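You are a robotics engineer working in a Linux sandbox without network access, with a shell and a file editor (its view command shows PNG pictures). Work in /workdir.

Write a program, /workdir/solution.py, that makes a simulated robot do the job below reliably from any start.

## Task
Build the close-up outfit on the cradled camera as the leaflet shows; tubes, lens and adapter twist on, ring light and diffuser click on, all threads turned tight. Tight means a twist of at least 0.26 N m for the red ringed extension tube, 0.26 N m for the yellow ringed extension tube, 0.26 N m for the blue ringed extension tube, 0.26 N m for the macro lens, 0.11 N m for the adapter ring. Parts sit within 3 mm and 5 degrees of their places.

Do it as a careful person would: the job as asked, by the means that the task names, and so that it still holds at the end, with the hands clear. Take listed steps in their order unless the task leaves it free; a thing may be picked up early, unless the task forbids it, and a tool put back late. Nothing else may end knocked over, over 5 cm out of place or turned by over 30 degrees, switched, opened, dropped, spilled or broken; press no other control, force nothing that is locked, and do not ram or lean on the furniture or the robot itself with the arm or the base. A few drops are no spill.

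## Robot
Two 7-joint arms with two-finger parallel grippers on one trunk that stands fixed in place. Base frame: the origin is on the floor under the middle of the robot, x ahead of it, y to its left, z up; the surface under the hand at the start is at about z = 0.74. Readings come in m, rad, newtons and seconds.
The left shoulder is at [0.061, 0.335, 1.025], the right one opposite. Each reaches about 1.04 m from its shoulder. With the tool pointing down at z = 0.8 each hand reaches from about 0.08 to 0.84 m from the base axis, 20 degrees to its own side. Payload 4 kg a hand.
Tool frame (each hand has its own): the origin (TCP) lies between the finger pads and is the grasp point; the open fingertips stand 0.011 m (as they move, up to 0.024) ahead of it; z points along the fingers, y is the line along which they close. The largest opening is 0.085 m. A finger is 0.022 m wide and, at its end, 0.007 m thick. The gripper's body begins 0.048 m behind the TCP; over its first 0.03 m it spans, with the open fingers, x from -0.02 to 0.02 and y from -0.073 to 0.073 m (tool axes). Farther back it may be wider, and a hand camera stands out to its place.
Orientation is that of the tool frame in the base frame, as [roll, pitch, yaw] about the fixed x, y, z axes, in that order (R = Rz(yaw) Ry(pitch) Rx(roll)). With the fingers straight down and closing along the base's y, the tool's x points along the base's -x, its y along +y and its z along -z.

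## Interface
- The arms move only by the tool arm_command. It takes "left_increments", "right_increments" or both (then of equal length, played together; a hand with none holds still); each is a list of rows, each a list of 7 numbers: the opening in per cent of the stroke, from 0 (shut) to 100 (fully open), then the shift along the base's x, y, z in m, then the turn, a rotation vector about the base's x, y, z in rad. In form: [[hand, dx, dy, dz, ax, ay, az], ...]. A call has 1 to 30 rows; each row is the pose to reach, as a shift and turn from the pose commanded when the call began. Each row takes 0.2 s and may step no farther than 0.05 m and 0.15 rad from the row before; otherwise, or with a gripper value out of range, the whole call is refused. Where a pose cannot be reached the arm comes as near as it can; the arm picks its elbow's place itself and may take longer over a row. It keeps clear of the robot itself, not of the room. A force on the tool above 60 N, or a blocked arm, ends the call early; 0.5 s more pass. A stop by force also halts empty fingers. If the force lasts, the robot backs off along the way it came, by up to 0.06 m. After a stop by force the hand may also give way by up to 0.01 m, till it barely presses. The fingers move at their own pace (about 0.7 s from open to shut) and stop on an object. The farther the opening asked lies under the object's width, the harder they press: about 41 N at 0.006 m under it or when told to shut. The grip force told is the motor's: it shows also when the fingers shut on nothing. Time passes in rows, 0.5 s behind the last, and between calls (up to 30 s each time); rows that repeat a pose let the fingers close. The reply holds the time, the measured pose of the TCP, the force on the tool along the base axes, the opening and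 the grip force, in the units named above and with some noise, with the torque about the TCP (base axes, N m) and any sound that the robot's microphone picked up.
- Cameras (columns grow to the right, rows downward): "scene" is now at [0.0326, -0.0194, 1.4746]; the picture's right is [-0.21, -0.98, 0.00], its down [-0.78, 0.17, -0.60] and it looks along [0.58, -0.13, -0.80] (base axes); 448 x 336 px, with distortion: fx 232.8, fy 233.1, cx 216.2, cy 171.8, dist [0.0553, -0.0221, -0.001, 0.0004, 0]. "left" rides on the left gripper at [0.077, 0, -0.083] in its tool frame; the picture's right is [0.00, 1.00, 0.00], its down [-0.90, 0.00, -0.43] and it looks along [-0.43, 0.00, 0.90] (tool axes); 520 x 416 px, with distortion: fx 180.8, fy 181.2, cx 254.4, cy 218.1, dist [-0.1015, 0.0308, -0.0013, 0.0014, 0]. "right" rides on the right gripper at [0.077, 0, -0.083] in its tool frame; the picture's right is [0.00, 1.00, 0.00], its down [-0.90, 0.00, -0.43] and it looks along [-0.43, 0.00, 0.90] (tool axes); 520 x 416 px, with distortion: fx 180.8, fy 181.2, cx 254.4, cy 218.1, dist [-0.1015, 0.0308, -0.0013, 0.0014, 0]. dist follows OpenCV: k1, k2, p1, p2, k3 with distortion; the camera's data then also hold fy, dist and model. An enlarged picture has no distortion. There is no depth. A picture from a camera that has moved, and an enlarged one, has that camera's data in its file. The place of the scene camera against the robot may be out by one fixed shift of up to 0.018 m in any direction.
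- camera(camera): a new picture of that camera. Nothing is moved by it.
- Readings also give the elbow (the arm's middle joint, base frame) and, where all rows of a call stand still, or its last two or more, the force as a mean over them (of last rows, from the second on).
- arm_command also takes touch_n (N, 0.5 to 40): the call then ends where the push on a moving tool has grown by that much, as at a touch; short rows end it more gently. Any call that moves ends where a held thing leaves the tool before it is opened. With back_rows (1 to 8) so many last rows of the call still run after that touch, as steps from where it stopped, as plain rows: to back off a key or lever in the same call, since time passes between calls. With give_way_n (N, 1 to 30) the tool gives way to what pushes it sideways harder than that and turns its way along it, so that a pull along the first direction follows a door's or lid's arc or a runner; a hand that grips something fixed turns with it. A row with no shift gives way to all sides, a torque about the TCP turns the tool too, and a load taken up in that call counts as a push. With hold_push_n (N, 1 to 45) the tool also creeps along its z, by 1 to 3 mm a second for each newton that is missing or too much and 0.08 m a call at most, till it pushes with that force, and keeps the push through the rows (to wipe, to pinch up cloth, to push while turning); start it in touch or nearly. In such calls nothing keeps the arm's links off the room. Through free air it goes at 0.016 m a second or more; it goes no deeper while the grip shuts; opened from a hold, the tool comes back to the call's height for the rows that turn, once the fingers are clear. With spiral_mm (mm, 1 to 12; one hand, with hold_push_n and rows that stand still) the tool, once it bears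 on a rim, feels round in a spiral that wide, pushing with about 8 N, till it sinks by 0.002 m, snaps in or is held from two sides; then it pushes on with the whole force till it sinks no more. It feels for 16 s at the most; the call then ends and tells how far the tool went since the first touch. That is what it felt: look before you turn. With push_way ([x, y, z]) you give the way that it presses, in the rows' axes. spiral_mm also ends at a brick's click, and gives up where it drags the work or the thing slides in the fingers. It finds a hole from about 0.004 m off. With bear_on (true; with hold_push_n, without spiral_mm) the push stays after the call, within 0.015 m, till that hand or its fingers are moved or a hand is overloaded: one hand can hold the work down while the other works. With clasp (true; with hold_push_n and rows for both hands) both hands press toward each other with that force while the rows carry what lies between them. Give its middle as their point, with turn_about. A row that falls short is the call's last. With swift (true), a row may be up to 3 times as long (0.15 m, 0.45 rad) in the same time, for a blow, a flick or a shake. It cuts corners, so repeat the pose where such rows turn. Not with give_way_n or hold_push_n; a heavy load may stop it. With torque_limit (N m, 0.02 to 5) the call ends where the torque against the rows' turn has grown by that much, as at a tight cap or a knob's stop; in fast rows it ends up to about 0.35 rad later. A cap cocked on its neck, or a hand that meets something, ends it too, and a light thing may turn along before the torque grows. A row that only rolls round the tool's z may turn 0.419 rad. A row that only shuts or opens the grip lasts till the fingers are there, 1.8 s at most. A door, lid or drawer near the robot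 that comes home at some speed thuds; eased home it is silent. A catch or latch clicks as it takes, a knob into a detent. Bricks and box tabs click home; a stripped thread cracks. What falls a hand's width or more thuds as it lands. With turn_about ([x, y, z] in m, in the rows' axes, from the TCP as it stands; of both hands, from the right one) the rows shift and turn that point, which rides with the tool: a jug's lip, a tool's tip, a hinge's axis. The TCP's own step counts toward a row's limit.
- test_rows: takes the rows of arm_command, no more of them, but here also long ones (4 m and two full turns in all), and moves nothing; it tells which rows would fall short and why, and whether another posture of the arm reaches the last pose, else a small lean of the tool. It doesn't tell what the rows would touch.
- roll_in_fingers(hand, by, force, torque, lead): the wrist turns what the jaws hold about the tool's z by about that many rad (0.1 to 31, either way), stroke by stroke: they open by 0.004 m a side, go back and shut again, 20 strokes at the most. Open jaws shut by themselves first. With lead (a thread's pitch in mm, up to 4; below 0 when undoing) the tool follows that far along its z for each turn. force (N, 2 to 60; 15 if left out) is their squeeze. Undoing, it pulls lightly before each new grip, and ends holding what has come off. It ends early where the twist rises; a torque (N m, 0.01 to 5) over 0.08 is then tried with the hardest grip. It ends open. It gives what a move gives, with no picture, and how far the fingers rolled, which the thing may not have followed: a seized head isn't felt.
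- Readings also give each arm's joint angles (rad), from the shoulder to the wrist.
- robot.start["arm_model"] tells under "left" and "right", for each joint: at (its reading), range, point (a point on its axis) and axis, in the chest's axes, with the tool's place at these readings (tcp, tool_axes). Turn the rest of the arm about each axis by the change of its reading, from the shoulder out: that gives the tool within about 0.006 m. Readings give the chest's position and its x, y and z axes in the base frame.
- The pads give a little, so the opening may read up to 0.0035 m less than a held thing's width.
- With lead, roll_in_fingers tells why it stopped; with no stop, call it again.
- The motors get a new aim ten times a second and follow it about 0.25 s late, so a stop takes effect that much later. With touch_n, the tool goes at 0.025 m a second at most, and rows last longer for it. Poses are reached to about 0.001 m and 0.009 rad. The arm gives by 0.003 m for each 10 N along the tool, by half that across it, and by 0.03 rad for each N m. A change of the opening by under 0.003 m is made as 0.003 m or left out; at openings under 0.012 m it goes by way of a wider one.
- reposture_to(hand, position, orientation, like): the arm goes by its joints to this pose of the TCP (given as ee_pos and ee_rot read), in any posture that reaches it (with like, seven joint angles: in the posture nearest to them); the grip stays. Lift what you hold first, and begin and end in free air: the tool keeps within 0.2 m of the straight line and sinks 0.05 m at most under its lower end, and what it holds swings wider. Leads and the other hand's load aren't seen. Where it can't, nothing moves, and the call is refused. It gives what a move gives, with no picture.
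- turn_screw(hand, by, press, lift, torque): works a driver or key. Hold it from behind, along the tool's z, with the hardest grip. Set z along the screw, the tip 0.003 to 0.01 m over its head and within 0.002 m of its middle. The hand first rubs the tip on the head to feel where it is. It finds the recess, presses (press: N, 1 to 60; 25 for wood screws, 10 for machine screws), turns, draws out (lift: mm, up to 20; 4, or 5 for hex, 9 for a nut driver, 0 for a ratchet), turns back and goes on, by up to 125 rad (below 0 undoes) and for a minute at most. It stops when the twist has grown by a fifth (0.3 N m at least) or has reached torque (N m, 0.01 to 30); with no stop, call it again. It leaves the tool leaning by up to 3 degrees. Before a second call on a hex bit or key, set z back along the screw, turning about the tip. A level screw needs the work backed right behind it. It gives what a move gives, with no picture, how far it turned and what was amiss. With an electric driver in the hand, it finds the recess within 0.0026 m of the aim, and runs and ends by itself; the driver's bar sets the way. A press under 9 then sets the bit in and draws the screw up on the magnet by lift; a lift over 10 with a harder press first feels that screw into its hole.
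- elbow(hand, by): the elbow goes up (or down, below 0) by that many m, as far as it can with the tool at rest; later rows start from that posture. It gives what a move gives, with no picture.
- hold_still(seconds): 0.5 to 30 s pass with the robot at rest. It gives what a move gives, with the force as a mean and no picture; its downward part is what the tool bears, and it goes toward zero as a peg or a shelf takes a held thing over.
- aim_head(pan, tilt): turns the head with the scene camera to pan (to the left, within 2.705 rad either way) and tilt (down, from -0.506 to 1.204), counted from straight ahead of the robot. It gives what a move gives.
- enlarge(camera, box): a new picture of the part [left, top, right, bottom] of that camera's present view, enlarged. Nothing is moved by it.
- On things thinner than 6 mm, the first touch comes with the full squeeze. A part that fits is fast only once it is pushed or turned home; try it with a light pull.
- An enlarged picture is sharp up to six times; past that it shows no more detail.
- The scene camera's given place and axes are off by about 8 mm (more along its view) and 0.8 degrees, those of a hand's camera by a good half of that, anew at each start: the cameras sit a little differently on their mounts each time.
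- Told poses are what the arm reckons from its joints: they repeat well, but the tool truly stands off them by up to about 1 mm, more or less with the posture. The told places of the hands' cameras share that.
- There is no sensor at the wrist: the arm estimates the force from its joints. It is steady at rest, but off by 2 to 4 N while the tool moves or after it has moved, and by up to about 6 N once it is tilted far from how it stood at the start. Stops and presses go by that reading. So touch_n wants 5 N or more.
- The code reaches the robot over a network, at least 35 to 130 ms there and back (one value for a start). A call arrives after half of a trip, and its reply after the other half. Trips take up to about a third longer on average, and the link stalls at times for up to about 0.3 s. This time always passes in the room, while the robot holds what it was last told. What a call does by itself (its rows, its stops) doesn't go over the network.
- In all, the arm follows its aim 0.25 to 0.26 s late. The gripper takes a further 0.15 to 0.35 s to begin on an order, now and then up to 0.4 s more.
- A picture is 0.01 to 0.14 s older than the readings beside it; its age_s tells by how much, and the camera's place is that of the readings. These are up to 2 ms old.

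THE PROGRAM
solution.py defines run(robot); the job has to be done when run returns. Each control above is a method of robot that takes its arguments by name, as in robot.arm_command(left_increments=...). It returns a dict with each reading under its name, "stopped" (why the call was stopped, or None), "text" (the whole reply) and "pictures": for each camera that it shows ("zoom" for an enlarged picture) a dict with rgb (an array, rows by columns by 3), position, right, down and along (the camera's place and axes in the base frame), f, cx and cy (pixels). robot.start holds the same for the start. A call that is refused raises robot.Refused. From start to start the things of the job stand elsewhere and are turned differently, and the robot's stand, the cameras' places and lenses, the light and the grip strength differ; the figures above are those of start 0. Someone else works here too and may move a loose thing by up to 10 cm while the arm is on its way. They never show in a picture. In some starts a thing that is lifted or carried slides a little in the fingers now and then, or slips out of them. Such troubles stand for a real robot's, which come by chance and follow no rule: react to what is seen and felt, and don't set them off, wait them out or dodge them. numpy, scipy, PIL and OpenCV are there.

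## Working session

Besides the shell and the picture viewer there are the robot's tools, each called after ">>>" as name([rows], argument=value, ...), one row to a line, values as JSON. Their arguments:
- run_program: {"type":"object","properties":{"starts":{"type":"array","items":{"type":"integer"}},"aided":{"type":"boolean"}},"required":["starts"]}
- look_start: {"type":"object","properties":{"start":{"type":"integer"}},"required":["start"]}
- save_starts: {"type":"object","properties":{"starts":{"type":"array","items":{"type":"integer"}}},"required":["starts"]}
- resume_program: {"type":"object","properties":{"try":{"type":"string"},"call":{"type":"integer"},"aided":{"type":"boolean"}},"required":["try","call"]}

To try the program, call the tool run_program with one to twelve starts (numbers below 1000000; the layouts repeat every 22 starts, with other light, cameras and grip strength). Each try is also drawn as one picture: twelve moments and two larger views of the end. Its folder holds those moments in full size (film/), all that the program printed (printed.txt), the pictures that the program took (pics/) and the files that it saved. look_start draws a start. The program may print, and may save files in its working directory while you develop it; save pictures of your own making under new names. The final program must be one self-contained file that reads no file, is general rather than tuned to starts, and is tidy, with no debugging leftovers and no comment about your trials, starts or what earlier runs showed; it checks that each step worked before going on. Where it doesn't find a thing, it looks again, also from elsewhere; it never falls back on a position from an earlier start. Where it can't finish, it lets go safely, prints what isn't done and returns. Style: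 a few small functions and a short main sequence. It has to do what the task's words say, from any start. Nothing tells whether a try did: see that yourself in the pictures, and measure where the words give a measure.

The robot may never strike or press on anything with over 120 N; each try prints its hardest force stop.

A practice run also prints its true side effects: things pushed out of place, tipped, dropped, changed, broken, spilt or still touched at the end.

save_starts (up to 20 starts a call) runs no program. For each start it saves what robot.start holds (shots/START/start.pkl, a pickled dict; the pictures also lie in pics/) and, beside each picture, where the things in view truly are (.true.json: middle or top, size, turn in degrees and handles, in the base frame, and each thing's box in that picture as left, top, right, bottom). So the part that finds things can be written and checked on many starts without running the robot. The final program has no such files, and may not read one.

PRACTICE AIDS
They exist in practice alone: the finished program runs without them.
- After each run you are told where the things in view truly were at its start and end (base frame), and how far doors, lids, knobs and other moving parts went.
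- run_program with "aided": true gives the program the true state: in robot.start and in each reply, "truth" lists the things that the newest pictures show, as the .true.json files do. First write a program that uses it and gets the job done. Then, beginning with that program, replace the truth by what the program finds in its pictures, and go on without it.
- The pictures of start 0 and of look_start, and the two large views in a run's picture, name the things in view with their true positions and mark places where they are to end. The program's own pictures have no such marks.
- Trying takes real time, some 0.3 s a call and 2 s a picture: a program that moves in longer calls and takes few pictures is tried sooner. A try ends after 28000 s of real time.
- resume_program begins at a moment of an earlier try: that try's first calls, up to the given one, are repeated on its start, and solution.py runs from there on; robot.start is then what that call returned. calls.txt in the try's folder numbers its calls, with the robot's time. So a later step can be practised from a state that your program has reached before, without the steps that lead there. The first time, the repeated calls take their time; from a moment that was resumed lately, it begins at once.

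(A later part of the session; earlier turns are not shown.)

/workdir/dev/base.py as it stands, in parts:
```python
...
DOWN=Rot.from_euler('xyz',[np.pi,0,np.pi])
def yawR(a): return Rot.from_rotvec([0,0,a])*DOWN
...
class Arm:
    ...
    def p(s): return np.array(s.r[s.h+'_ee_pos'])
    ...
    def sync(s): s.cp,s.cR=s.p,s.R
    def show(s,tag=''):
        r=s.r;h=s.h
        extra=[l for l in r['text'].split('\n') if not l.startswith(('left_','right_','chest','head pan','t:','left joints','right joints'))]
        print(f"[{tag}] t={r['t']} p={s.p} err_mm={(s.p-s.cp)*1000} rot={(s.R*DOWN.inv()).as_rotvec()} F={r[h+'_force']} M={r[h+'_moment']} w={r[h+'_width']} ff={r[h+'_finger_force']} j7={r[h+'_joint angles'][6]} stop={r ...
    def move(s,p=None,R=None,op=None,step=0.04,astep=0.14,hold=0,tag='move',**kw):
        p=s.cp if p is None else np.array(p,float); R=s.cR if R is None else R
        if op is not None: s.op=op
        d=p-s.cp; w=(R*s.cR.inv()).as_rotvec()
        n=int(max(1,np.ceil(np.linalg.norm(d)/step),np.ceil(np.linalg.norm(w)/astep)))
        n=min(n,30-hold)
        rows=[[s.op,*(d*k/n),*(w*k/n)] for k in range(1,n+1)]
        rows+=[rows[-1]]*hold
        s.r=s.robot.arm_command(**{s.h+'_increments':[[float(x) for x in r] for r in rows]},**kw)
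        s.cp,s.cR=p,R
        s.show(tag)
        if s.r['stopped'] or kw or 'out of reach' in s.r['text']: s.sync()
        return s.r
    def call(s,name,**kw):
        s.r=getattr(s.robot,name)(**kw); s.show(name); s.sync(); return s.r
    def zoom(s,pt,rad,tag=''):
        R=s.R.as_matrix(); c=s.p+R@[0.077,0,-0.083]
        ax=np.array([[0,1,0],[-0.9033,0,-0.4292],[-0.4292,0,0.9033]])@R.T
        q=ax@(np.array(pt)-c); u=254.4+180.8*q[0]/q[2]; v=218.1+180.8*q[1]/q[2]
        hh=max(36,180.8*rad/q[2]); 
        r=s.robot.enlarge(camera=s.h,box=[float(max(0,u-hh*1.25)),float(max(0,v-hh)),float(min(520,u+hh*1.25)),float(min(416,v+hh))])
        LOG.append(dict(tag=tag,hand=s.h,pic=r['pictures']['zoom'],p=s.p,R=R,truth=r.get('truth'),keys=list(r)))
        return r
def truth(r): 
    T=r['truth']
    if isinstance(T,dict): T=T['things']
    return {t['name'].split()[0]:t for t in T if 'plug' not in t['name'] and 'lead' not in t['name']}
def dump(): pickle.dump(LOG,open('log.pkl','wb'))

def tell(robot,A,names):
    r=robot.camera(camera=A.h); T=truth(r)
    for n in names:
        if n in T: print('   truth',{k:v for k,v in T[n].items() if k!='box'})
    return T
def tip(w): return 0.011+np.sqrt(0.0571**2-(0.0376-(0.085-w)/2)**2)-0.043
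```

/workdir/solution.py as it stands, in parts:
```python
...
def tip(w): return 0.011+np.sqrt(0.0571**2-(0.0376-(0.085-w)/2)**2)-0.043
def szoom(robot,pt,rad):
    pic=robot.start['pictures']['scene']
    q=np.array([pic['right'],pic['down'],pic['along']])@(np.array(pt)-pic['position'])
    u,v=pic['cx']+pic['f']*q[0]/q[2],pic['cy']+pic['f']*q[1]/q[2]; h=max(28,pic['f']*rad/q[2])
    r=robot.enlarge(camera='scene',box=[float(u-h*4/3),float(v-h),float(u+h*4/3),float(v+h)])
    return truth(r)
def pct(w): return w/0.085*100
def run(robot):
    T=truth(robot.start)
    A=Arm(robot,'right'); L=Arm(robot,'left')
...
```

```bash
cd /workdir; python3 - <<'E'
import pickle,numpy as np
for s in range(24):
    st=pickle.load(open(f'shots/{s}/start.pkl','rb'))
    print(s,st['left_joint angles'],st['right_joint angles'],st['right_elbow'],st['head pan, tilt'],st['chest position'])
E
head -3 runs/009_start21/printed.txt | cut -c150-600
```

```text
0 [0.129, 0.377, -0.55, 1.457, 0.197, 1.361, 2.454] [-0.45, 0.569, -1.14, 1.456, 0.517, 1.442, 2.447] [0.2559, -0.434, 1.3819] [-0.215, 0.932] [0.0001, 0.0001, 1.0249]
1 [-0.082, 0.29, -0.672, 1.501, 0.182, 1.417, 2.546] [-0.347, 0.517, -0.941, 1.48, 0.421, 1.358, 2.522] [0.248, -0.4071, 1.393] [0.014, 0.859] [-0.0, 0.0, 1.0246]
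2 [-0.183, 0.367, -0.501, 1.599, 0.185, 1.222, 2.787] [-0.183, 0.295, -0.791, 1.487, 0.209, 1.447, 2.525] [0.1749, -0.3589, 1.429] [0.037, 0.819] [0.0001, 0.0, 1.0248]
3 [0.232, 0.328, -0.391, 1.335, 0.124, 1.501, 2.529] [-0.824, 0.529, -1.456, 1.475, 0.527, 1.597, 2.539] [0.1929, -0.4891, 1.3909] [-0.305, 0.88] [0.0001, -0.0001, 1.0247]
4 [-0.075, 0.497, -0.618, 1.428, 0.291, 1.306, 2.581] [-0.251, 0.543, -0.916, 1.381, 0.428, 1.424, 2.485] [0.2641, -0.3902, 1.3881] [-0.082, 0.93] [-0.0001, 0.0001, 1.025]
5 [0.164, 0.606, -0.545, 1.194, 0.304, 1.417, 2.468] [0.49, 0.394, 0.946, 1.545, -0.323, 1.367, -2.658] [0.21, -0.2589, 1.4109] [-0.206, 0.866] [-0.0001, 0.0001, 1.0248]
6 [-0.321, 0.543, -0.96, 1.447, 0.443, 1.382, 2.485] [-0.11, 0.283, -0.707, 1.454, 0.183, 1.471, 2.546] [0.1719, -0.349, 1.4301] [-0.047, 0.916] [-0.0001, -0.0001, 1.0249]
7 [-0.251, 0.435, -0.754, 1.417, 0.297, 1.405, 2.637] [-0.759, 0.288, -1.335, 1.553, 0.278, 1.518, 2.564] [0.1351, -0.415, 1.4301] [-0.325, 0.829] [-0.0001, -0.0, 1.0248]
8 [-0.066, 0.356, -0.401, 1.473, 0.14, 1.34, 2.796] [-0.175, 0.312, -0.801, 1.513, 0.225, 1.41, 2.505] [0.182, -0.3592, 1.4269] [-0.096, 0.866] [0.0, -0.0, 1.0249]
9 [0.175, 0.354, -0.494, 1.361, 0.166, 1.468, 2.482] [-0.41, 0.55, -1.114, 1.384, 0.49, 1.499, 2.468] [0.2541, -0.4241, 1.3871] [-0.037, 0.866] [0.0, 0.0, 1.0248]
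10 [-0.332, 0.52, -0.942, 1.456, 0.422, 1.381, 2.513] [-0.25, 0.518, -0.876, 1.398, 0.398, 1.407, 2.519] [0.2561, -0.3882, 1.393] [0.016, 0.951] [0.0001, -0.0, 1.025]
11 [-0.464, 0.412, -1.274, 1.433, 0.394, 1.581, 2.361] [-0.188, 0.29, -0.799, 1.466, 0.208, 1.471, 2.532] [0.1719, -0.3591, 1.429] [0.066, 1.026] [-0.0001, -0.0, 1.0248]
12 [0.045, 0.344, -0.63, 1.384, 0.202, 1.477, 2.475] [-0.761, 0.564, -1.41, 1.531, 0.557, 1.518, 2.489] [0.212, -0.4892, 1.3842] [-0.112, 0.906] [-0.0001, -0.0, 1.0249]
13 [-0.408, 0.138, -0.787, 1.553, 0.099, 1.489, 2.759] [-0.094, 0.328, -0.733, 1.508, 0.22, 1.391, 2.491] [0.19, -0.3491, 1.425] [-0.063, 0.885] [0.0, 0.0, 1.025]
14 [-0.159, 0.339, -0.508, 1.417, 0.164, 1.426, 2.794] [-0.173, 0.305, -0.778, 1.538, 0.216, 1.386, 2.519] [0.1791, -0.358, 1.428] [0.065, 0.925] [0.0001, 0.0001, 1.0247]
15 [-0.187, 0.543, -0.843, 1.372, 0.401, 1.403, 2.491] [-0.525, 0.377, -1.255, 1.51, 0.36, 1.511, 2.412] [0.1839, -0.4133, 1.4181] [-0.161, 0.908] [0.0, 0.0001, 1.0247]
16 [-0.267, 0.515, -0.876, 1.424, 0.396, 1.384, 2.524] [-0.25, 0.548, -0.904, 1.412, 0.429, 1.388, 2.482] [0.266, -0.391, 1.3869] [-0.108, 0.927] [0.0, 0.0, 1.0247]
17 [-0.559, 0.468, -1.415, 1.499, 0.461, 1.564, 2.299] [-0.471, 0.541, -1.117, 1.471, 0.487, 1.428, 2.484] [0.245, -0.4338, 1.3882] [0.03, 0.927] [-0.0001, -0.0003, 1.0249]
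18 [-0.005, 0.559, -0.668, 1.297, 0.34, 1.398, 2.494] [-0.29, 0.328, -0.97, 1.449, 0.271, 1.503, 2.47] [0.183, -0.3751, 1.4249] [-0.086, 0.927] [0.0, 0.0, 1.0248]
19 [0.147, 0.264, -0.396, 1.391, 0.101, 1.506, 2.604] [-0.586, 0.351, -1.29, 1.484, 0.337, 1.557, 2.45] [0.1701, -0.4148, 1.4221] [-0.052, 0.92] [-0.0001, -0.0002, 1.0248]
20 [-0.164, 0.215, -0.665, 1.457, 0.133, 1.515, 2.644] [0.031, 0.356, -0.642, 1.45, 0.213, 1.405, 2.463] [0.204, -0.332, 1.42] [-0.079, 0.906] [-0.0001, 0.0, 1.0248]
21 [0.138, 0.592, -0.557, 1.206, 0.302, 1.426, 2.482] [2.046, -0.634, 1.333, 1.581, 0.621, 1.703, 2.468] [0.1809, -0.542, 1.3681] [-0.464, 0.909] [-0.0, -0.0, 1.0248]
22 [0.005, 0.539, -0.597, 1.37, 0.304, 1.319, 2.532] [-0.524, 0.578, -1.147, 1.58, 0.534, 1.337, 2.45] [0.25, -0.4499, 1.38] [-0.124, 0.925] [0.0, -0.0, 1.0248]
23 [-0.08, 0.518, -0.689, 1.342, 0.326, 1.393, 2.538] [-0.243, 0.545, -0.876, 1.438, 0.421, 1.353, 2.489] [0.2659, -0.389, 1.3869] [-0.166, 1.07] [0.0001, -0.0, 1.025]
 j7=3.054 stop=None []

1 ff=0.1 j7=1.81 stop=None ['right hand out of reach, approached as far as the arm can: row 8 (row 8: joint 1 at its end (1 is at the shoulder); short by 0.006 m and 0.0 rad)']
```

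View /workdir/runs/009_start21/film.png

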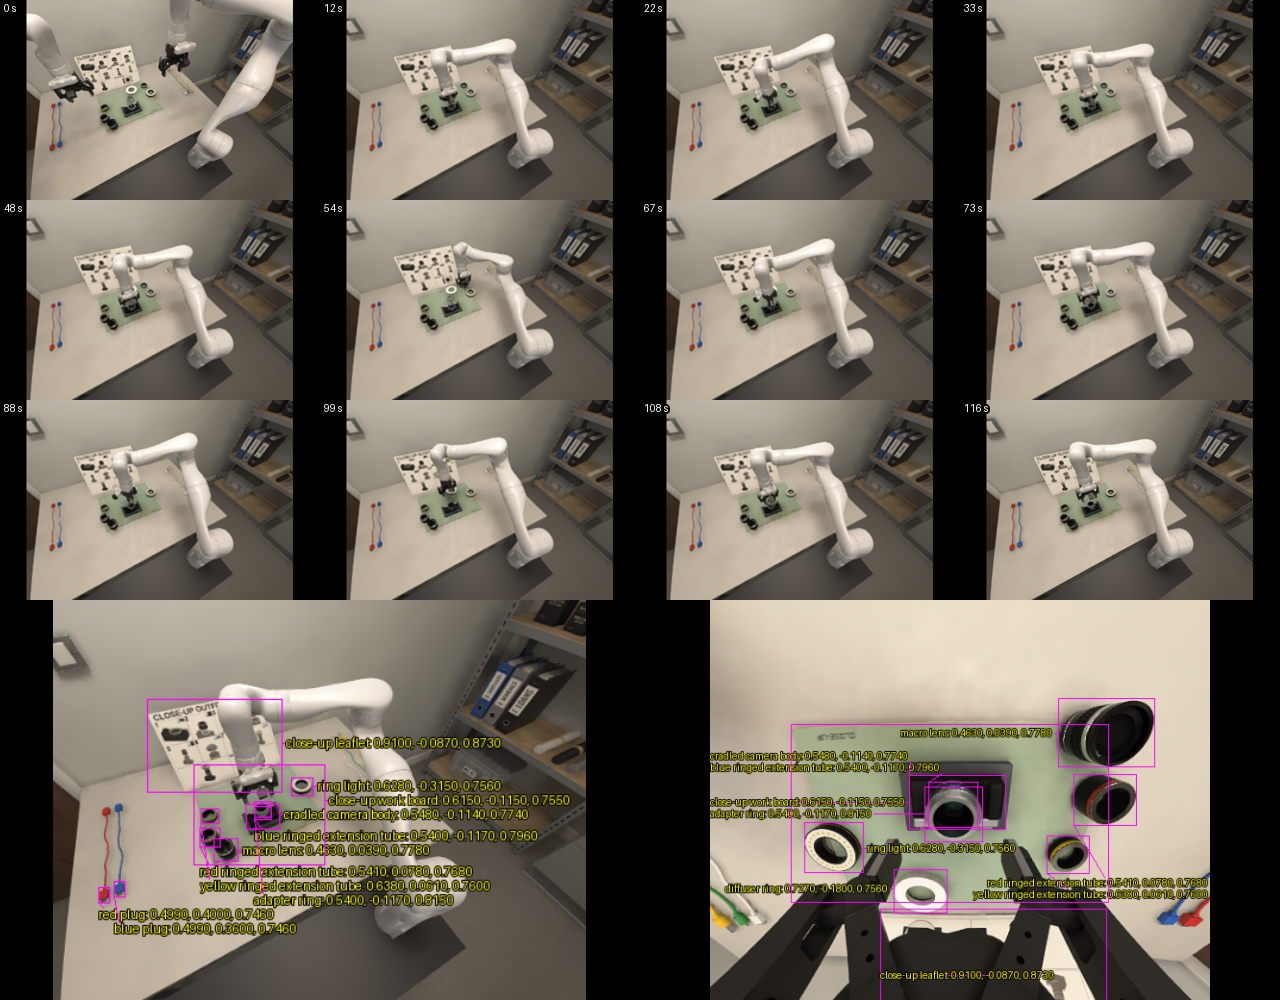

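```bash
cd /workdir; python3 - <<'E'
s=open('dev/base.py').read()
s=s.replace("""        if s.r['stopped'] or kw or 'out of reach' in s.r['text']: s.sync()""","""        if 'out of reach' in s.r['text']: dump(); raise RuntimeError('reach')
        if s.r['stopped'] or kw: s.sync()""")
s=s.replace("stop={r['stopped']} {extra}","{[e[:110] for e in extra]}").replace(" err_mm={(s.p-s.cp)*1000}","")
s+='''
def szoom(robot,pt,rad):
    pic=robot.start['pictures']['scene']
    q=np.array([pic['right'],pic['down'],pic['along']])@(np.array(pt)-pic['position'])
    u,v=pic['cx']+pic['f']*q[0]/q[2],pic['cy']+pic['f']*q[1]/q[2]; h=max(28,pic['f']*rad/q[2])
    r=robot.enlarge(camera='scene',box=[float(u-h*4/3),float(v-h),float(u+h*4/3),float(v+h)])
    return truth(r)
def pct(w): return w/0.085*100
'''
open('dev/base.py','w').write(s)
E
cat > dev/e4.py <<'E'
def run(robot):
    T=truth(robot.start)
    A=Arm(robot,'right'); L=Arm(robot,'left')
    L.move([0.35,0.5,1.05],yawR(-0.6),step=0.05)
    A.call('reposture_to',hand='right',position=[0.5,-0.2,1.03],orientation=[np.pi,0,np.pi],like=[-0.25,0.52,-0.88,1.40,0.40,1.41,2.5])
    print(A.r['right_joint angles'])
    m=np.array([0.540,-0.1185,0.7915])
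    for n,depth,yaw,tq in [('red',0.022,0,.55),('yellow',0.015,0,.55),('blue',0.010,0,.55),('macro',0.025,0,.55),('adapter',0.0135,-2.9,0)]:
        print('=====',n)
        c=np.array(T[n]['centre']); top=T[n]['foot_top_z'][1]
        safe=max(m[2]+0.04,top+0.06)
        A.move([c[0],c[1],safe],yawR(yaw),op=88,step=0.05)
        T.update(tell(robot,A,[n])); c=np.array(T[n]['centre']); top=T[n]['foot_top_z'][1]; H=T[n]['size'][2]
        A.move([c[0],c[1],top+0.06],step=0.05)
        A.zoom([c[0],c[1],top],0.045,n)
        z=top-depth+tip(0.056)
        A.move([c[0],c[1],z],step=0.03)
        A.move(op=0)
        zz=z-(top-H)+m[2]
        A.move([c[0],c[1],zz+0.025],step=0.05)
        A.zoom(A.p+[0,0,top-z],0.04,n+'_held')
        A.move([m[0],m[1],zz+0.025],DOWN if n!='adapter' else yawR(-1.5),step=0.05)
        A.zoom(A.p+[0,0,top-z],0.04,n+'_held')
        A.move([m[0],m[1],zz+0.003],step=0.025)
        A.move([m[0],m[1],zz-0.012],step=0.005,touch_n=8)
        print('sunk',A.p[2]-zz)
        A.move(hold=2,hold_push_n=8)
        if not tq: break
        A.move(R=yawR(-1.6),astep=0.1,torque_limit=tq)
        A.move(op=88)
        T.update(tell(robot,A,[n,'cradled']))
        m[2]=T[n]['foot_top_z'][1]
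        A.move([m[0],m[1],m[2]+0.06],step=0.05)
        A.zoom(m,0.045,n+'_on')
        szoom(robot,m+[0,0,0.08],0.16)
    dump()
E
cat dev/base.py dev/e4.py > solution.py
```

```text
(no output)
```

>>> run_program(starts=[21], aided=true)

```text
start 21: the program ran to its end; ended at 101 s after 91 calls; force stops 0; side effects: macro adapter is still touched; picture: runs/010_start21/film.png
truly, at the start (base frame, m): red ringed extension tube middle [0.541, 0.078, 0.768], turned 0.0 degrees; yellow ringed extension tube middle [0.638, 0.061, 0.76], turned 94.0 degrees; blue ringed extension tube middle [0.731, -0.297, 0.757], turned -66.0 degrees; macro lens middle [0.463, 0.039, 0.778], turned -178.0 degrees; adapter ring middle [0.645, -0.14, 0.758], turned -90.0 degrees; ring light middle [0.628, -0.315, 0.756], turned 166.0 degrees; diffuser ring middle [0.727, -0.18, 0.756], turned -90.0 degrees; cradled camera body middle [0.547, -0.115, 0.774], turned -90.0 degrees; close-up work board middle [0.615, -0.115, 0.755], turned -90.0 degrees; blue plug middle [0.499, 0.36, 0.746], turned -90.0 degrees; blue lead middle [0.67, 0.36, 0.743]; red plug middle [0.499, 0.4, 0.746], turned -90.0 degrees; red lead middle [0.67, 0.4, 0.743]; white plug middle [0.5, -0.58, 0.745], turned -90.0 degrees
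truly, at the end (base frame, m): red ringed extension tube middle [0.54, -0.119, 0.807], turned -60.0 degrees; yellow ringed extension tube middle [0.54, -0.119, 0.835], turned 29.0 degrees; blue ringed extension tube middle [0.54, -0.119, 0.852], turned -130.0 degrees; macro lens middle [0.54, -0.119, 0.886], turned 127.0 degrees; adapter ring middle [0.54, -0.119, 0.923], turned -15.0 degrees; ring light middle [0.628, -0.315, 0.756], turned 166.0 degrees; diffuser ring middle [0.727, -0.18, 0.756], turned -90.0 degrees; cradled camera body middle [0.547, -0.115, 0.774], turned -89.0 degrees; close-up work board middle [0.615, -0.115, 0.755], turned -90.0 degrees; red plug middle [0.499, 0.4, 0.746], turned -90.0 degrees; blue plug middle [0.499, 0.36, 0.746], turned -90.0 degrees; close-up leaflet middle [0.91, -0.087, 0.873], turned -91.0 degrees
, 7.5] M=[-0.23, 0.07, -0.34] w=0.0564 ff=42.2 j7=2.358 []
[move] t=83.7 p=[ 0.5403 -0.1196  0.9114] rot=[-0.0094 -0.001  -0.9466] F=[0.4, -0.2, -2.6] M=[-0.09, -0.05, -0.36] w=0.0564 ff=42.1 j7=1.541 ['stopped in row 12 (right hand): the torque grew by the amount asked; the commanded pose is now the measured on']
[move] t=84.9 p=[ 0.5404 -0.1196  0.9116] rot=[-0.0094 -0.0033 -0.9466] F=[0.5, -0.1, -0.2] M=[-0.11, -0.05, -0.3] w=0.0748 ff=0.1 j7=1.539 []
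   truth {'name': 'macro lens', 'centre': [0.54, -0.119, 0.886], 'size': [0.057, 0.057, 0.06], 'yaw': 127.0, 'tilt': 0, 'foot_top_z': [0.856, 0.916]}
   truth {'name': 'cradled camera body', 'centre': [0.548, -0.115, 0.774], 'size': [0.108, 0.074, 0.044], 'yaw': -89.0, 'tilt': 0, 'foot_top_z': [0.752, 0.796]}
[move] t=85.9 p=[ 0.54   -0.1188  0.9765] rot=[-0.0075 -0.002  -0.9456] F=[0.3, 0.8, 0.3] M=[-0.19, -0.14, -0.02] w=0.0744 ff=0.1 j7=1.569 []
===== adapter
[move] t=89.3 p=[ 0.6452 -0.1392  0.9558] rot=[-0.0055 -0.003  -2.8976] F=[2.7, 1.3, 0.7] M=[-0.32, 0.12, 0.07] w=0.0748 ff=0.1 j7=-0.068 []
   truth {'name': 'adapter ring', 'centre': [0.645, -0.14, 0.758], 'size': [0.058, 0.055, 0.02], 'yaw': -90.0, 'tilt': 0, 'foot_top_z': [0.748, 0.768]}
[move] t=90.5 p=[ 0.6452 -0.1401  0.8292] rot=[-0.0026 -0.0027 -2.8956] F=[2.1, -1.4, 0.0] M=[0.0, 0.29, -0.08] w=0.0748 ff=0.0 j7=-0.066 []
[move] t=91.5 p=[ 0.6456 -0.1397  0.7744] rot=[-0.0026 -0.0027 -2.8956] F=[0.0, 1.5, 1.0] M=[-0.21, 0.04, 0.05] w=0.0748 ff=0.1 j7=-0.066 []
[move] t=93.3 p=[ 0.6455 -0.1399  0.7747] rot=[-0.0023 -0.0056 -2.8956] F=[1.4, 0.9, 0.6] M=[-0.27, 0.24, -0.1] w=0.0552 ff=42.3 j7=-0.068 []
[move] t=94.7 p=[ 0.645  -0.1402  0.9673] rot=[-0.0051 -0.0059 -2.8956] F=[0.0, 1.1, -1.6] M=[-0.4, 0.04, -0.24] w=0.0552 ff=42.9 j7=-0.066 []
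[move] t=97.2 p=[ 0.5398 -0.1191  0.968 ] rot=[ 0.0002  0.0028 -1.4976] F=[1.4, -0.7, 0.9] M=[-0.14, 0.25, -0.08] w=0.0552 ff=42.6 j7=1.077 []
[move] t=98.0 p=[ 0.5401 -0.1189  0.9464] rot=[-0.0029  0.0027 -1.4986] F=[0.3, -1.3, 0.3] M=[-0.04, 0.02, -0.12] w=0.0552 ff=42.6 j7=1.068 []
[move] t=99.5 p=[ 0.54   -0.1186  0.9401] rot=[-0.0013  0.0012 -1.4986] F=[0.0, -0.3, 0.1] M=[-0.19, -0.12, -0.06] w=0.0552 ff=42.5 j7=1.065 ['stopped in row 4 (right hand): the force on the tool changed by as much as was asked; the commanded pose now l']
sunk -0.002618770571510054
[move] t=100.6 p=[ 0.5401 -0.1185  0.94  ] rot=[-0.0028 -0.0004 -1.4986] F=[-1.7, -1.3, 8.0] M=[-0.25, 0.03, -0.06] w=0.0552 ff=42.3 j7=1.065 []
```

```bash
cd /workdir; cat $(ls -d runs/* | tail -1)/printed.txt | sed -e "s/'size'[^]]*\], //; s/err_mm[^]]*\]//" | cut -c1-230; tail -3 $(ls -d runs/* | tail -1)/calls.txt
```

```text
[move] t=3.8 p=[0.3503 0.4996 1.05  ] rot=[ 0.0012  0.0018 -0.5966] F=[-1.8, 0.0, 0.2] M=[-0.01, -0.28, 0.08] w=0.0852 ff=0.0 j7=3.058 []
[reposture_to] t=10.3 p=[ 0.5001 -0.2006  1.0295] rot=[ 0.0016 -0.     -0.0036] F=[1.6, -0.3, -0.5] M=[-0.13, 0.15, -0.1] w=0.0852 ff=0.0 j7=2.512 []
[-0.251, 0.51, -0.869, 1.422, 0.387, 1.386, 2.512]
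===== red
[move] t=12.4 p=[0.5403 0.0794 0.8486] rot=[-0.0016  0.001  -0.0004] F=[0.5, 1.7, 0.3] M=[-0.4, -0.06, -0.38] w=0.0751 ff=0.0 j7=2.122 []
   truth {'name': 'red ringed extension tube', 'centre': [0.541, 0.078, 0.768], 'yaw': 0.0, 'tilt': 0, 'foot_top_z': [0.748, 0.789]}
[move] t=13.1 p=[0.5407 0.0787 0.8489] rot=[-0.0016  0.002   0.0036] F=[1.0, 0.4, 0.3] M=[-0.31, 0.15, -0.25] w=0.0751 ff=0.1 j7=2.126 []
[move] t=14.3 p=[0.5411 0.0787 0.787 ] rot=[-0.0016  0.002   0.0036] F=[0.5, -0.7, -0.2] M=[0.12, -0.01, -0.27] w=0.0751 ff=0.0 j7=2.1 []
[move] t=16.2 p=[0.541  0.0783 0.7879] rot=[-0.0036  0.002   0.0016] F=[-0.6, 0.0, -0.1] M=[-0.06, -0.16, -0.12] w=0.0544 ff=42.6 j7=2.1 []
[move] t=17.1 p=[0.54   0.0785 0.8561] rot=[-0.0056  0.002   0.0016] F=[0.7, 0.6, -1.4] M=[-0.24, 0.16, -0.27] w=0.0544 ff=43.0 j7=2.129 []
[move] t=18.6 p=[ 0.5397 -0.119   0.8561] rot=[-0.0036  0.002   0.0016] F=[0.8, 0.1, -0.7] M=[-0.25, -0.01, -0.2] w=0.0544 ff=41.6 j7=2.265 []
[move] t=19.4 p=[ 0.54   -0.1174  0.8335] rot=[-0.0016  0.002   0.0036] F=[0.5, -0.5, -0.6] M=[-0.08, -0.03, -0.23] w=0.0544 ff=42.6 j7=2.25 []
[move] t=20.7 p=[ 0.5401 -0.1179  0.8313] rot=[-0.0036  0.002   0.0036] F=[0.2, -1.4, 0.1] M=[0.04, 0.0, -0.15] w=0.0544 ff=42.6 j7=2.248 ['stopped in row 4 (right hand): the force on the tool changed by as much as was asked; the 
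sunk 0.0005812294284900377
[move] t=21.8 p=[ 0.5402 -0.1185  0.827 ] rot=[-0.0016  0.002   0.0036] F=[0.3, -2.6, 5.1] M=[-0.01, 0.23, -0.21] w=0.0544 ff=42.3 j7=2.246 []
[move] t=25.2 p=[ 0.5402 -0.119   0.8271] rot=[-0.0032  0.0019 -1.0676] F=[0.5, -1.0, 1.3] M=[-0.04, 0.1, -0.19] w=0.0544 ff=42.8 j7=1.351 ['stopped in row 13 (right hand): the torque grew by the amount asked; the commanded pose i
[move] t=26.5 p=[ 0.5402 -0.119   0.8271] rot=[-0.0022  0.0037 -1.0676] F=[0.7, 0.0, 1.4] M=[-0.06, 0.09, -0.23] w=0.0756 ff=0.1 j7=1.351 []
   truth {'name': 'red ringed extension tube', 'centre': [0.54, -0.118, 0.807], 'yaw': -61.0, 'tilt': 0, 'foot_top_z': [0.787, 0.828]}
   truth {'name': 'cradled camera body', 'centre': [0.548, -0.114, 0.774], 'yaw': -90.0, 'tilt': 0, 'foot_top_z': [0.752, 0.796]}
[move] t=27.5 p=[ 0.5398 -0.1183  0.8878] rot=[-0.0022  0.0037 -1.0676] F=[1.1, 0.9, 0.7] M=[-0.39, 0.23, 0.03] w=0.0756 ff=0.1 j7=1.382 []
===== yellow
[move] t=29.7 p=[0.6381 0.062  0.8671] rot=[-0.0036  0.002   0.0036] F=[0.8, 0.3, 0.1] M=[-0.3, -0.1, -0.16] w=0.0756 ff=0.0 j7=2.405 []
   truth {'name': 'yellow ringed extension tube', 'centre': [0.638, 0.061, 0.76], 'yaw': 94.0, 'tilt': 0, 'foot_top_z': [0.748, 0.773]}
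[move] t=30.5 p=[0.6383 0.0622 0.8345] rot=[-0.0016 -0.004  -0.0006] F=[0.5, 0.9, 0.7] M=[-0.33, 0.07, -0.24] w=0.0756 ff=0.1 j7=2.375 []
[move] t=31.7 p=[0.6382 0.0611 0.7787] rot=[-0.0036 -0.002  -0.0006] F=[0.5, 0.4, -0.1] M=[-0.09, -0.03, -0.26] w=0.0756 ff=0.0 j7=2.354 []
[move] t=33.5 p=[0.6382 0.0614 0.7774] rot=[-0.0036  0.     -0.0006] F=[-0.1, -0.5, -0.7] M=[0.0, -0.06, -0.11] w=0.0569 ff=42.5 j7=2.356 []
[move] t=34.7 p=[0.6378 0.0616 0.8821] rot=[-0.0036  0.002  -0.0006] F=[0.3, 1.2, -0.4] M=[-0.32, 0.02, -0.01] w=0.0569 ff=42.6 j7=2.416 []
[move] t=37.2 p=[ 0.5403 -0.1181  0.8828] rot=[-0.0016  0.002  -0.0006] F=[0.4, 1.1, 0.9] M=[-0.26, 0.0, -0.23] w=0.0569 ff=42.5 j7=2.311 []
[move] t=38.1 p=[ 0.5405 -0.1184  0.8607] rot=[-0.0016  0.002  -0.0006] F=[0.8, 1.3, -0.1] M=[-0.29, 0.04, -0.33] w=0.0569 ff=42.6 j7=2.293 []
[move] t=39.4 p=[ 0.541  -0.1175  0.8579] rot=[-0.0016  0.002  -0.0016] F=[1.7, -0.6, 1.6] M=[-0.06, 0.33, -0.13] w=0.0569 ff=42.7 j7=2.29 ['stopped in row 4 (right hand): the force on the tool changed by as much as was asked; the
sunk -0.00031877057150997423
[move] t=40.5 p=[ 0.5409 -0.1173  0.8577] rot=[ 0.0016 -0.002   0.0004] F=[-0.3, -1.9, 8.2] M=[-0.03, 0.28, -0.09] w=0.0569 ff=43.1 j7=2.29 []
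[move] t=44.9 p=[ 0.5396 -0.1163  0.8536] rot=[ 0.0006  0.0067 -1.4366] F=[-0.2, 2.1, -0.8] M=[-0.24, 0.19, -0.24] w=0.0544 ff=33.2 j7=1.08 ['stopped in row 17 (right hand): the torque grew by the amount asked; the commanded pose 
[move] t=46.9 p=[ 0.54   -0.1177  0.8538] rot=[ 0.0006  0.0067 -1.4366] F=[1.9, -0.5, 0.6] M=[-0.18, 0.25, -0.09] w=0.0756 ff=0.0 j7=1.084 []
   truth {'name': 'yellow ringed extension tube', 'centre': [0.54, -0.119, 0.835], 'yaw': 27.0, 'tilt': 0, 'foot_top_z': [0.823, 0.848]}
   truth {'name': 'cradled camera body', 'centre': [0.548, -0.115, 0.774], 'yaw': -91.0, 'tilt': 0, 'foot_top_z': [0.752, 0.796]}
[move] t=47.9 p=[ 0.5398 -0.1206  0.9084] rot=[ 0.0021  0.0083 -1.4346] F=[1.2, -0.2, -0.2] M=[-0.09, 0.01, -0.07] w=0.0756 ff=0.0 j7=1.11 []
===== blue
[move] t=50.8 p=[ 0.7305 -0.2985  0.8876] rot=[0.0016 0.003  0.0066] F=[-0.4, 1.0, 0.8] M=[-0.33, -0.17, -0.14] w=0.0756 ff=0.0 j7=2.899 []
   truth {'name': 'blue ringed extension tube', 'centre': [0.731, -0.297, 0.757], 'yaw': -66.0, 'tilt': 0, 'foot_top_z': [0.748, 0.766]}
[move] t=51.7 p=[ 0.731  -0.2988  0.8259] rot=[-0.0016 -0.      0.0016] F=[1.0, 0.5, 0.0] M=[-0.18, -0.2, 0.01] w=0.0756 ff=0.0 j7=2.861 []
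[move] t=52.7 p=[ 0.7308 -0.2985  0.7761] rot=[-0.0016 -0.002   0.0016] F=[0.6, 0.3, 0.7] M=[-0.26, 0.12, -0.18] w=0.0756 ff=0.0 j7=2.843 []
[move] t=54.6 p=[ 0.7306 -0.2984  0.7763] rot=[-0.0016 -0.002   0.0016] F=[0.2, 1.0, -0.4] M=[-0.23, 0.2, -0.03] w=0.0544 ff=43.0 j7=2.841 []
[move] t=55.9 p=[ 0.7308 -0.2983  0.9019] rot=[-0.0016 -0.002   0.0016] F=[1.0, -0.9, 0.3] M=[-0.06, 0.21, -0.13] w=0.0544 ff=42.6 j7=2.902 []
[move] t=57.6 p=[ 0.5391 -0.1203  0.9013] rot=[-0.0036 -0.003   0.0016] F=[1.0, 0.4, -0.1] M=[-0.11, 0.17, -0.11] w=0.0544 ff=42.9 j7=2.36 []
[move] t=58.4 p=[ 0.5393 -0.1194  0.8786] rot=[-0.0016 -0.002   0.0016] F=[1.8, 0.0, -1.9] M=[-0.33, 0.23, -0.27] w=0.0544 ff=42.0 j7=2.344 []
[move] t=59.7 p=[ 0.54   -0.1195  0.8716] rot=[-0.0016 -0.003   0.0016] F=[0.4, 1.0, 2.3] M=[-0.24, -0.03, -0.29] w=0.0544 ff=42.3 j7=2.34 ['stopped in row 4 (right hand): the force on the tool changed by as much as was asked; the
sunk -0.004618770571509945
[move] t=60.9 p=[ 0.54   -0.1195  0.8715] rot=[-0.0016 -0.003   0.0016] F=[-0.6, 0.5, 7.5] M=[-0.26, 0.03, -0.29] w=0.0544 ff=42.7 j7=2.34 []
[move] t=64.7 p=[ 0.5397 -0.1197  0.8713] rot=[-0.0005 -0.0021 -1.0746] F=[0.4, 2.0, -0.8] M=[-0.16, 0.07, -0.09] w=0.0544 ff=42.5 j7=1.424 ['stopped in row 13 (right hand): the torque grew by the amount asked; the commanded pose 
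[move] t=65.8 p=[ 0.5397 -0.1197  0.8713] rot=[-0.0011 -0.003  -1.0746] F=[0.4, 1.5, -0.5] M=[-0.21, 0.06, -0.15] w=0.0756 ff=0.2 j7=1.424 []
   truth {'name': 'blue ringed extension tube', 'centre': [0.54, -0.119, 0.852], 'yaw': -132.0, 'tilt': 0, 'foot_top_z': [0.843, 0.861]}
   truth {'name': 'cradled camera body', 'centre': [0.547, -0.115, 0.774], 'yaw': -91.0, 'tilt': 0, 'foot_top_z': [0.752, 0.796]}
[move] t=66.6 p=[ 0.54   -0.1194  0.9217] rot=[-0.0002 -0.0036 -1.0746] F=[1.0, -0.9, -0.1] M=[-0.05, 0.14, -0.23] w=0.0751 ff=0.1 j7=1.445 []
===== macro
[move] t=68.8 p=[0.4627 0.0392 0.9008] rot=[-0.0066 -0.001   0.0036] F=[1.0, 1.3, -0.2] M=[-0.14, 0.18, -0.18] w=0.0756 ff=0.1 j7=2.051 []
   truth {'name': 'macro lens', 'centre': [0.463, 0.039, 0.778], 'yaw': -178.0, 'tilt': 0, 'foot_top_z': [0.748, 0.808]}
[move] t=69.6 p=[0.4635 0.0387 0.8688] rot=[-0.0066 -0.002   0.0006] F=[1.6, 0.1, 0.9] M=[-0.07, 0.06, -0.28] w=0.0756 ff=0.1 j7=2.028 []
[move] t=70.8 p=[0.4634 0.0389 0.803 ] rot=[-0.0066 -0.      0.0006] F=[2.1, 1.0, -0.3] M=[-0.34, 0.24, -0.11] w=0.0756 ff=0.1 j7=1.986 []
[move] t=72.6 p=[0.4632 0.0383 0.8036] rot=[-0.0066 -0.002   0.0006] F=[1.4, 0.8, -0.3] M=[-0.36, 0.11, -0.21] w=0.0564 ff=42.9 j7=1.984 []
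[move] t=73.8 p=[0.4632 0.0379 0.9412] rot=[-0.0016 -0.002   0.0004] F=[2.0, 1.9, -1.3] M=[-0.46, 0.12, -0.06] w=0.0564 ff=43.0 j7=2.073 []
[move] t=75.1 p=[ 0.5401 -0.1192  0.9414] rot=[ 0.0006 -0.002   0.0004] F=[0.7, 0.6, -1.7] M=[-0.25, 0.07, -0.07] w=0.0564 ff=41.4 j7=2.384 []
[move] t=75.9 p=[ 0.5403 -0.1181  0.9198] rot=[-0.0056 -0.004  -0.0004] F=[0.4, 0.7, -2.7] M=[-0.26, 0.07, -0.22] w=0.0564 ff=42.5 j7=2.363 []
[move] t=77.4 p=[ 0.5402 -0.1193  0.9116] rot=[-0.0066 -0.002   0.0004] F=[0.1, 0.7, -2.5] M=[-0.14, -0.16, -0.25] w=0.0564 ff=42.1 j7=2.358 ['stopped in row 4 (right hand): the force on the tool changed by as much as was asked; t
sunk -0.004618770571510056
[move] t=78.5 p=[ 0.5403 -0.1192  0.9115] rot=[-0.0066 -0.002   0.0004] F=[-2.0, -1.3, 7.5] M=[-0.23, 0.07, -0.34] w=0.0564 ff=42.2 j7=2.358 []
[move] t=83.7 p=[ 0.5403 -0.1196  0.9114] rot=[-0.0094 -0.001  -0.9466] F=[0.4, -0.2, -2.6] M=[-0.09, -0.05, -0.36] w=0.0564 ff=42.1 j7=1.541 ['stopped in row 12 (right hand): the torque grew by the amount asked; the commanded pos
[move] t=84.9 p=[ 0.5404 -0.1196  0.9116] rot=[-0.0094 -0.0033 -0.9466] F=[0.5, -0.1, -0.2] M=[-0.11, -0.05, -0.3] w=0.0748 ff=0.1 j7=1.539 []
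   truth {'name': 'macro lens', 'centre': [0.54, -0.119, 0.886], 'yaw': 127.0, 'tilt': 0, 'foot_top_z': [0.856, 0.916]}
   truth {'name': 'cradled camera body', 'centre': [0.548, -0.115, 0.774], 'yaw': -89.0, 'tilt': 0, 'foot_top_z': [0.752, 0.796]}
[move] t=85.9 p=[ 0.54   -0.1188  0.9765] rot=[-0.0075 -0.002  -0.9456] F=[0.3, 0.8, 0.3] M=[-0.19, -0.14, -0.02] w=0.0744 ff=0.1 j7=1.569 []
===== adapter
[move] t=89.3 p=[ 0.6452 -0.1392  0.9558] rot=[-0.0055 -0.003  -2.8976] F=[2.7, 1.3, 0.7] M=[-0.32, 0.12, 0.07] w=0.0748 ff=0.1 j7=-0.068 []
   truth {'name': 'adapter ring', 'centre': [0.645, -0.14, 0.758], 'yaw': -90.0, 'tilt': 0, 'foot_top_z': [0.748, 0.768]}
[move] t=90.5 p=[ 0.6452 -0.1401  0.8292] rot=[-0.0026 -0.0027 -2.8956] F=[2.1, -1.4, 0.0] M=[0.0, 0.29, -0.08] w=0.0748 ff=0.0 j7=-0.066 []
[move] t=91.5 p=[ 0.6456 -0.1397  0.7744] rot=[-0.0026 -0.0027 -2.8956] F=[0.0, 1.5, 1.0] M=[-0.21, 0.04, 0.05] w=0.0748 ff=0.1 j7=-0.066 []
[move] t=93.3 p=[ 0.6455 -0.1399  0.7747] rot=[-0.0023 -0.0056 -2.8956] F=[1.4, 0.9, 0.6] M=[-0.27, 0.24, -0.1] w=0.0552 ff=42.3 j7=-0.068 []
[move] t=94.7 p=[ 0.645  -0.1402  0.9673] rot=[-0.0051 -0.0059 -2.8956] F=[0.0, 1.1, -1.6] M=[-0.4, 0.04, -0.24] w=0.0552 ff=42.9 j7=-0.066 []
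[move] t=97.2 p=[ 0.5398 -0.1191  0.968 ] rot=[ 0.0002  0.0028 -1.4976] F=[1.4, -0.7, 0.9] M=[-0.14, 0.25, -0.08] w=0.0552 ff=42.6 j7=1.077 []
[move] t=98.0 p=[ 0.5401 -0.1189  0.9464] rot=[-0.0029  0.0027 -1.4986] F=[0.3, -1.3, 0.3] M=[-0.04, 0.02, -0.12] w=0.0552 ff=42.6 j7=1.068 []
[move] t=99.5 p=[ 0.54   -0.1186  0.9401] rot=[-0.0013  0.0012 -1.4986] F=[0.0, -0.3, 0.1] M=[-0.19, -0.12, -0.06] w=0.0552 ff=42.5 j7=1.065 ['stopped in row 4 (right hand): the force on the tool changed by as much as was asked; t
sunk -0.002618770571510054
[move] t=100.6 p=[ 0.5401 -0.1185  0.94  ] rot=[-0.0028 -0.0004 -1.4986] F=[-1.7, -1.3, 8.0] M=[-0.25, 0.03, -0.06] w=0.0552 ff=42.3 j7=1.065 []
89 98.0 s arm_command
90 99.5 s arm_command
91 100.6 s arm_command
```

```bash
cd /workdir; cat > dev/e5.py <<'E'
def run(robot):
    A=Arm(robot,'right'); A.op=0
    R0=A.R
    a=0
    for da in [0.2,0.2,0.2]+[0.07]*6+[0.03]*9:
        a+=da
        A.move(R=Rot.from_rotvec([0,0,-a])*R0,tag='%.2f'%a)
    tell(robot,A,['adapter','macro','cradled'])
    A.move(op=88)
    m=np.array([0.540,-0.119,0.933])
    A.move(m+[0,0,0.06],step=0.05)
    A.zoom(m,0.045,'adapter_on')
    T=tell(robot,A,['adapter','macro','cradled','ring'])
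    n='ring'; c=np.array([0.628,-0.315,0.765])
    R=yawR(-1.57)
    g=c+[-0.0325,0,-0.007+tip(0.021)]
    A.move([g[0],g[1],m[2]+0.06],R,op=pct(0.04),step=0.05)
    A.move(g+[0,0,0.05],step=0.05)
    tell(robot,A,[n])
    A.zoom(c,0.06,n)
    A.move(g,step=0.025)
    A.move(op=0)
    gg=m+(g-c)+[0,0,0.017]
    A.move([g[0],g[1],gg[2]+0.02],step=0.05)
    A.zoom(A.p+(c-g),0.06,n+'_held')
    tell(robot,A,[n])
    A.move(gg+[0,0,0.02],step=0.05)
    A.move(gg+[0,0,0.003],step=0.02)
    A.zoom(A.p+(c-g),0.06,n+'_held')
    tell(robot,A,[n])
    A.move(gg+[0,0,-0.012],step=0.005,touch_n=6)
    print('sunk',A.p[2]-gg[2])
    tell(robot,A,[n])
    A.move(op=pct(0.034))
    A.move(A.cp+[0,0,0.03],step=0.05)
    T=tell(robot,A,[n])
    szoom(robot,m,0.07)
    dump()
E
cat dev/base.py dev/e5.py > solution.py
```

```text
(no output)
```

>>> resume_program(try="010_start21", call=91, aided=true)

```text
start 21: the program crashed; ended at 131 s after 41 calls; force stops 0; side effects: none; picture: runs/011_start21/film.png
truly, at the start (base frame, m): red ringed extension tube middle [0.541, 0.078, 0.768], turned 0.0 degrees; yellow ringed extension tube middle [0.638, 0.061, 0.76], turned 94.0 degrees; blue ringed extension tube middle [0.731, -0.297, 0.757], turned -66.0 degrees; macro lens middle [0.463, 0.039, 0.778], turned -178.0 degrees; adapter ring middle [0.645, -0.14, 0.758], turned -90.0 degrees; ring light middle [0.628, -0.315, 0.756], turned 166.0 degrees; diffuser ring middle [0.727, -0.18, 0.756], turned -90.0 degrees; cradled camera body middle [0.547, -0.115, 0.774], turned -90.0 degrees; close-up work board middle [0.615, -0.115, 0.755], turned -90.0 degrees; blue plug middle [0.499, 0.36, 0.746], turned -90.0 degrees; blue lead middle [0.67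, 0.36, 0.743]; red plug middle [0.499, 0.4, 0.746], turned -90.0 degrees; red lead middle [0.67, 0.4, 0.743]; white plug middle [0.5, -0.58, 0.745], turned -90.0 degrees
truly, at the end (base frame, m): red ringed extension tube middle [0.54, -0.119, 0.807], turned -60.0 degrees; yellow ringed extension tube middle [0.54, -0.119, 0.835], turned 29.0 degrees; blue ringed extension tube middle [0.54, -0.119, 0.852], turned -130.0 degrees; macro lens middle [0.54, -0.119, 0.886], turned 127.0 degrees; adapter ring middle [0.54, -0.119, 0.923], turned -88.0 degrees; ring light middle [0.54, -0.119, 0.942], turned 166.0 degrees; diffuser ring middle [0.727, -0.18, 0.756], turned -90.0 degrees; cradled camera body middle [0.547, -0.115, 0.774], turned -89.0 degrees; close-up work board middle [0.615, -0.115, 0.755], turned -90.0 degrees; red plug middle [0.499, 0.4, 0.746], turned -90.0 degrees; blue plug middle [0.499, 0.36, 0.746], turned -90.0 degrees; close-up leaflet middle [0.91, -0.087, 0.873], turned -91.0 degrees
: 'ring light', 'centre': [0.628, -0.315, 0.756], 'size': [0.086, 0.086, 0.017], 'yaw': 166.0, 'tilt': 0, 'foot_top_z': [0.748, 0.765]}
[move] t=122.3 p=[ 0.5951 -0.3146  0.7774] rot=[-0.0003 -0.0028 -1.5656] F=[0.5, 0.6, -0.8] M=[-0.14, -0.08, -0.14] w=0.0404 ff=0.1 j7=1.36 []
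[move] t=123.6 p=[ 0.5952 -0.3146  0.7773] rot=[-0.0003 -0.0028 -1.5656] F=[0.8, 0.6, -1.0] M=[-0.15, 0.07, -0.18] w=0.0187 ff=42.7 j7=1.36 []
[move] t=125.2 p=[ 0.595  -0.3153  0.9829] rot=[-0.0019 -0.0013 -1.5656] F=[1.6, 1.0, -1.5] M=[-0.38, -0.04, -0.03] w=0.0187 ff=43.0 j7=1.421 []
   truth {'name': 'ring light', 'centre': [0.628, -0.315, 0.962], 'size': [0.086, 0.086, 0.017], 'yaw': 166.0, 'tilt': 0, 'foot_top_z': [0.954, 0.97]}
[move] t=126.8 p=[ 0.507  -0.1184  0.9823] rot=[ 0.006  -0.0028 -1.5676] F=[2.5, 0.9, 0.2] M=[-0.17, 0.29, -0.17] w=0.0187 ff=42.6 j7=0.986 []
[move] t=127.5 p=[ 0.5076 -0.1186  0.9661] rot=[ 0.0067 -0.002  -1.5676] F=[1.4, -0.4, 0.3] M=[0.07, 0.1, -0.41] w=0.0187 ff=43.1 j7=0.984 []
   truth {'name': 'ring light', 'centre': [0.54, -0.118, 0.945], 'size': [0.086, 0.086, 0.017], 'yaw': 166.0, 'tilt': 0, 'foot_top_z': [0.936, 0.954]}
[move] t=128.9 p=[ 0.5076 -0.119   0.9623] rot=[ 0.0083 -0.002  -1.5666] F=[1.0, 0.1, 2.6] M=[-0.49, 0.08, -0.16] w=0.0187 ff=42.8 j7=0.981 ['stopped in row 4 (right hand): the force on the tool changed by as much as was asked; the commanded pose now l']
sunk -0.0055247305316972195
   truth {'name': 'ring light', 'centre': [0.54, -0.118, 0.941], 'size': [0.086, 0.086, 0.017], 'yaw': 166.0, 'tilt': 1, 'foot_top_z': [0.932, 0.95]}
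[move] t=130.1 p=[ 0.5075 -0.1189  0.9609] rot=[ 0.0083 -0.002  -1.5666] F=[1.9, 1.0, 0.2] M=[-0.41, 0.11, -0.26] w=0.0336 ff=0.0 j7=0.981 []
[move] t=130.8 p=[ 0.5082 -0.1192  0.9918] rot=[ 0.0036 -0.002  -1.5696] F=[1.3, 1.1, 0.0] M=[-0.37, 0.04, -0.15] w=0.0336 ff=0.0 j7=0.991 []
   truth {'name': 'ring light', 'centre': [0.54, -0.119, 0.942], 'size': [0.086, 0.086, 0.017], 'yaw': 166.0, 'tilt': 1, 'foot_top_z': [0.932, 0.952]}
Traceback (most recent call last):
  File "solution.py", line 99, in run
    szoom(robot,m,0.07)
    ~~~~~^^^^^^^^^^^^^^
  File "solution.py", line 57, in szoom
    pic=robot.start['pictures']['scene']
        ~~~~~~~~~~~~~~~~~~~~~~~^^^^^^^^^
KeyError: 'scene'
```

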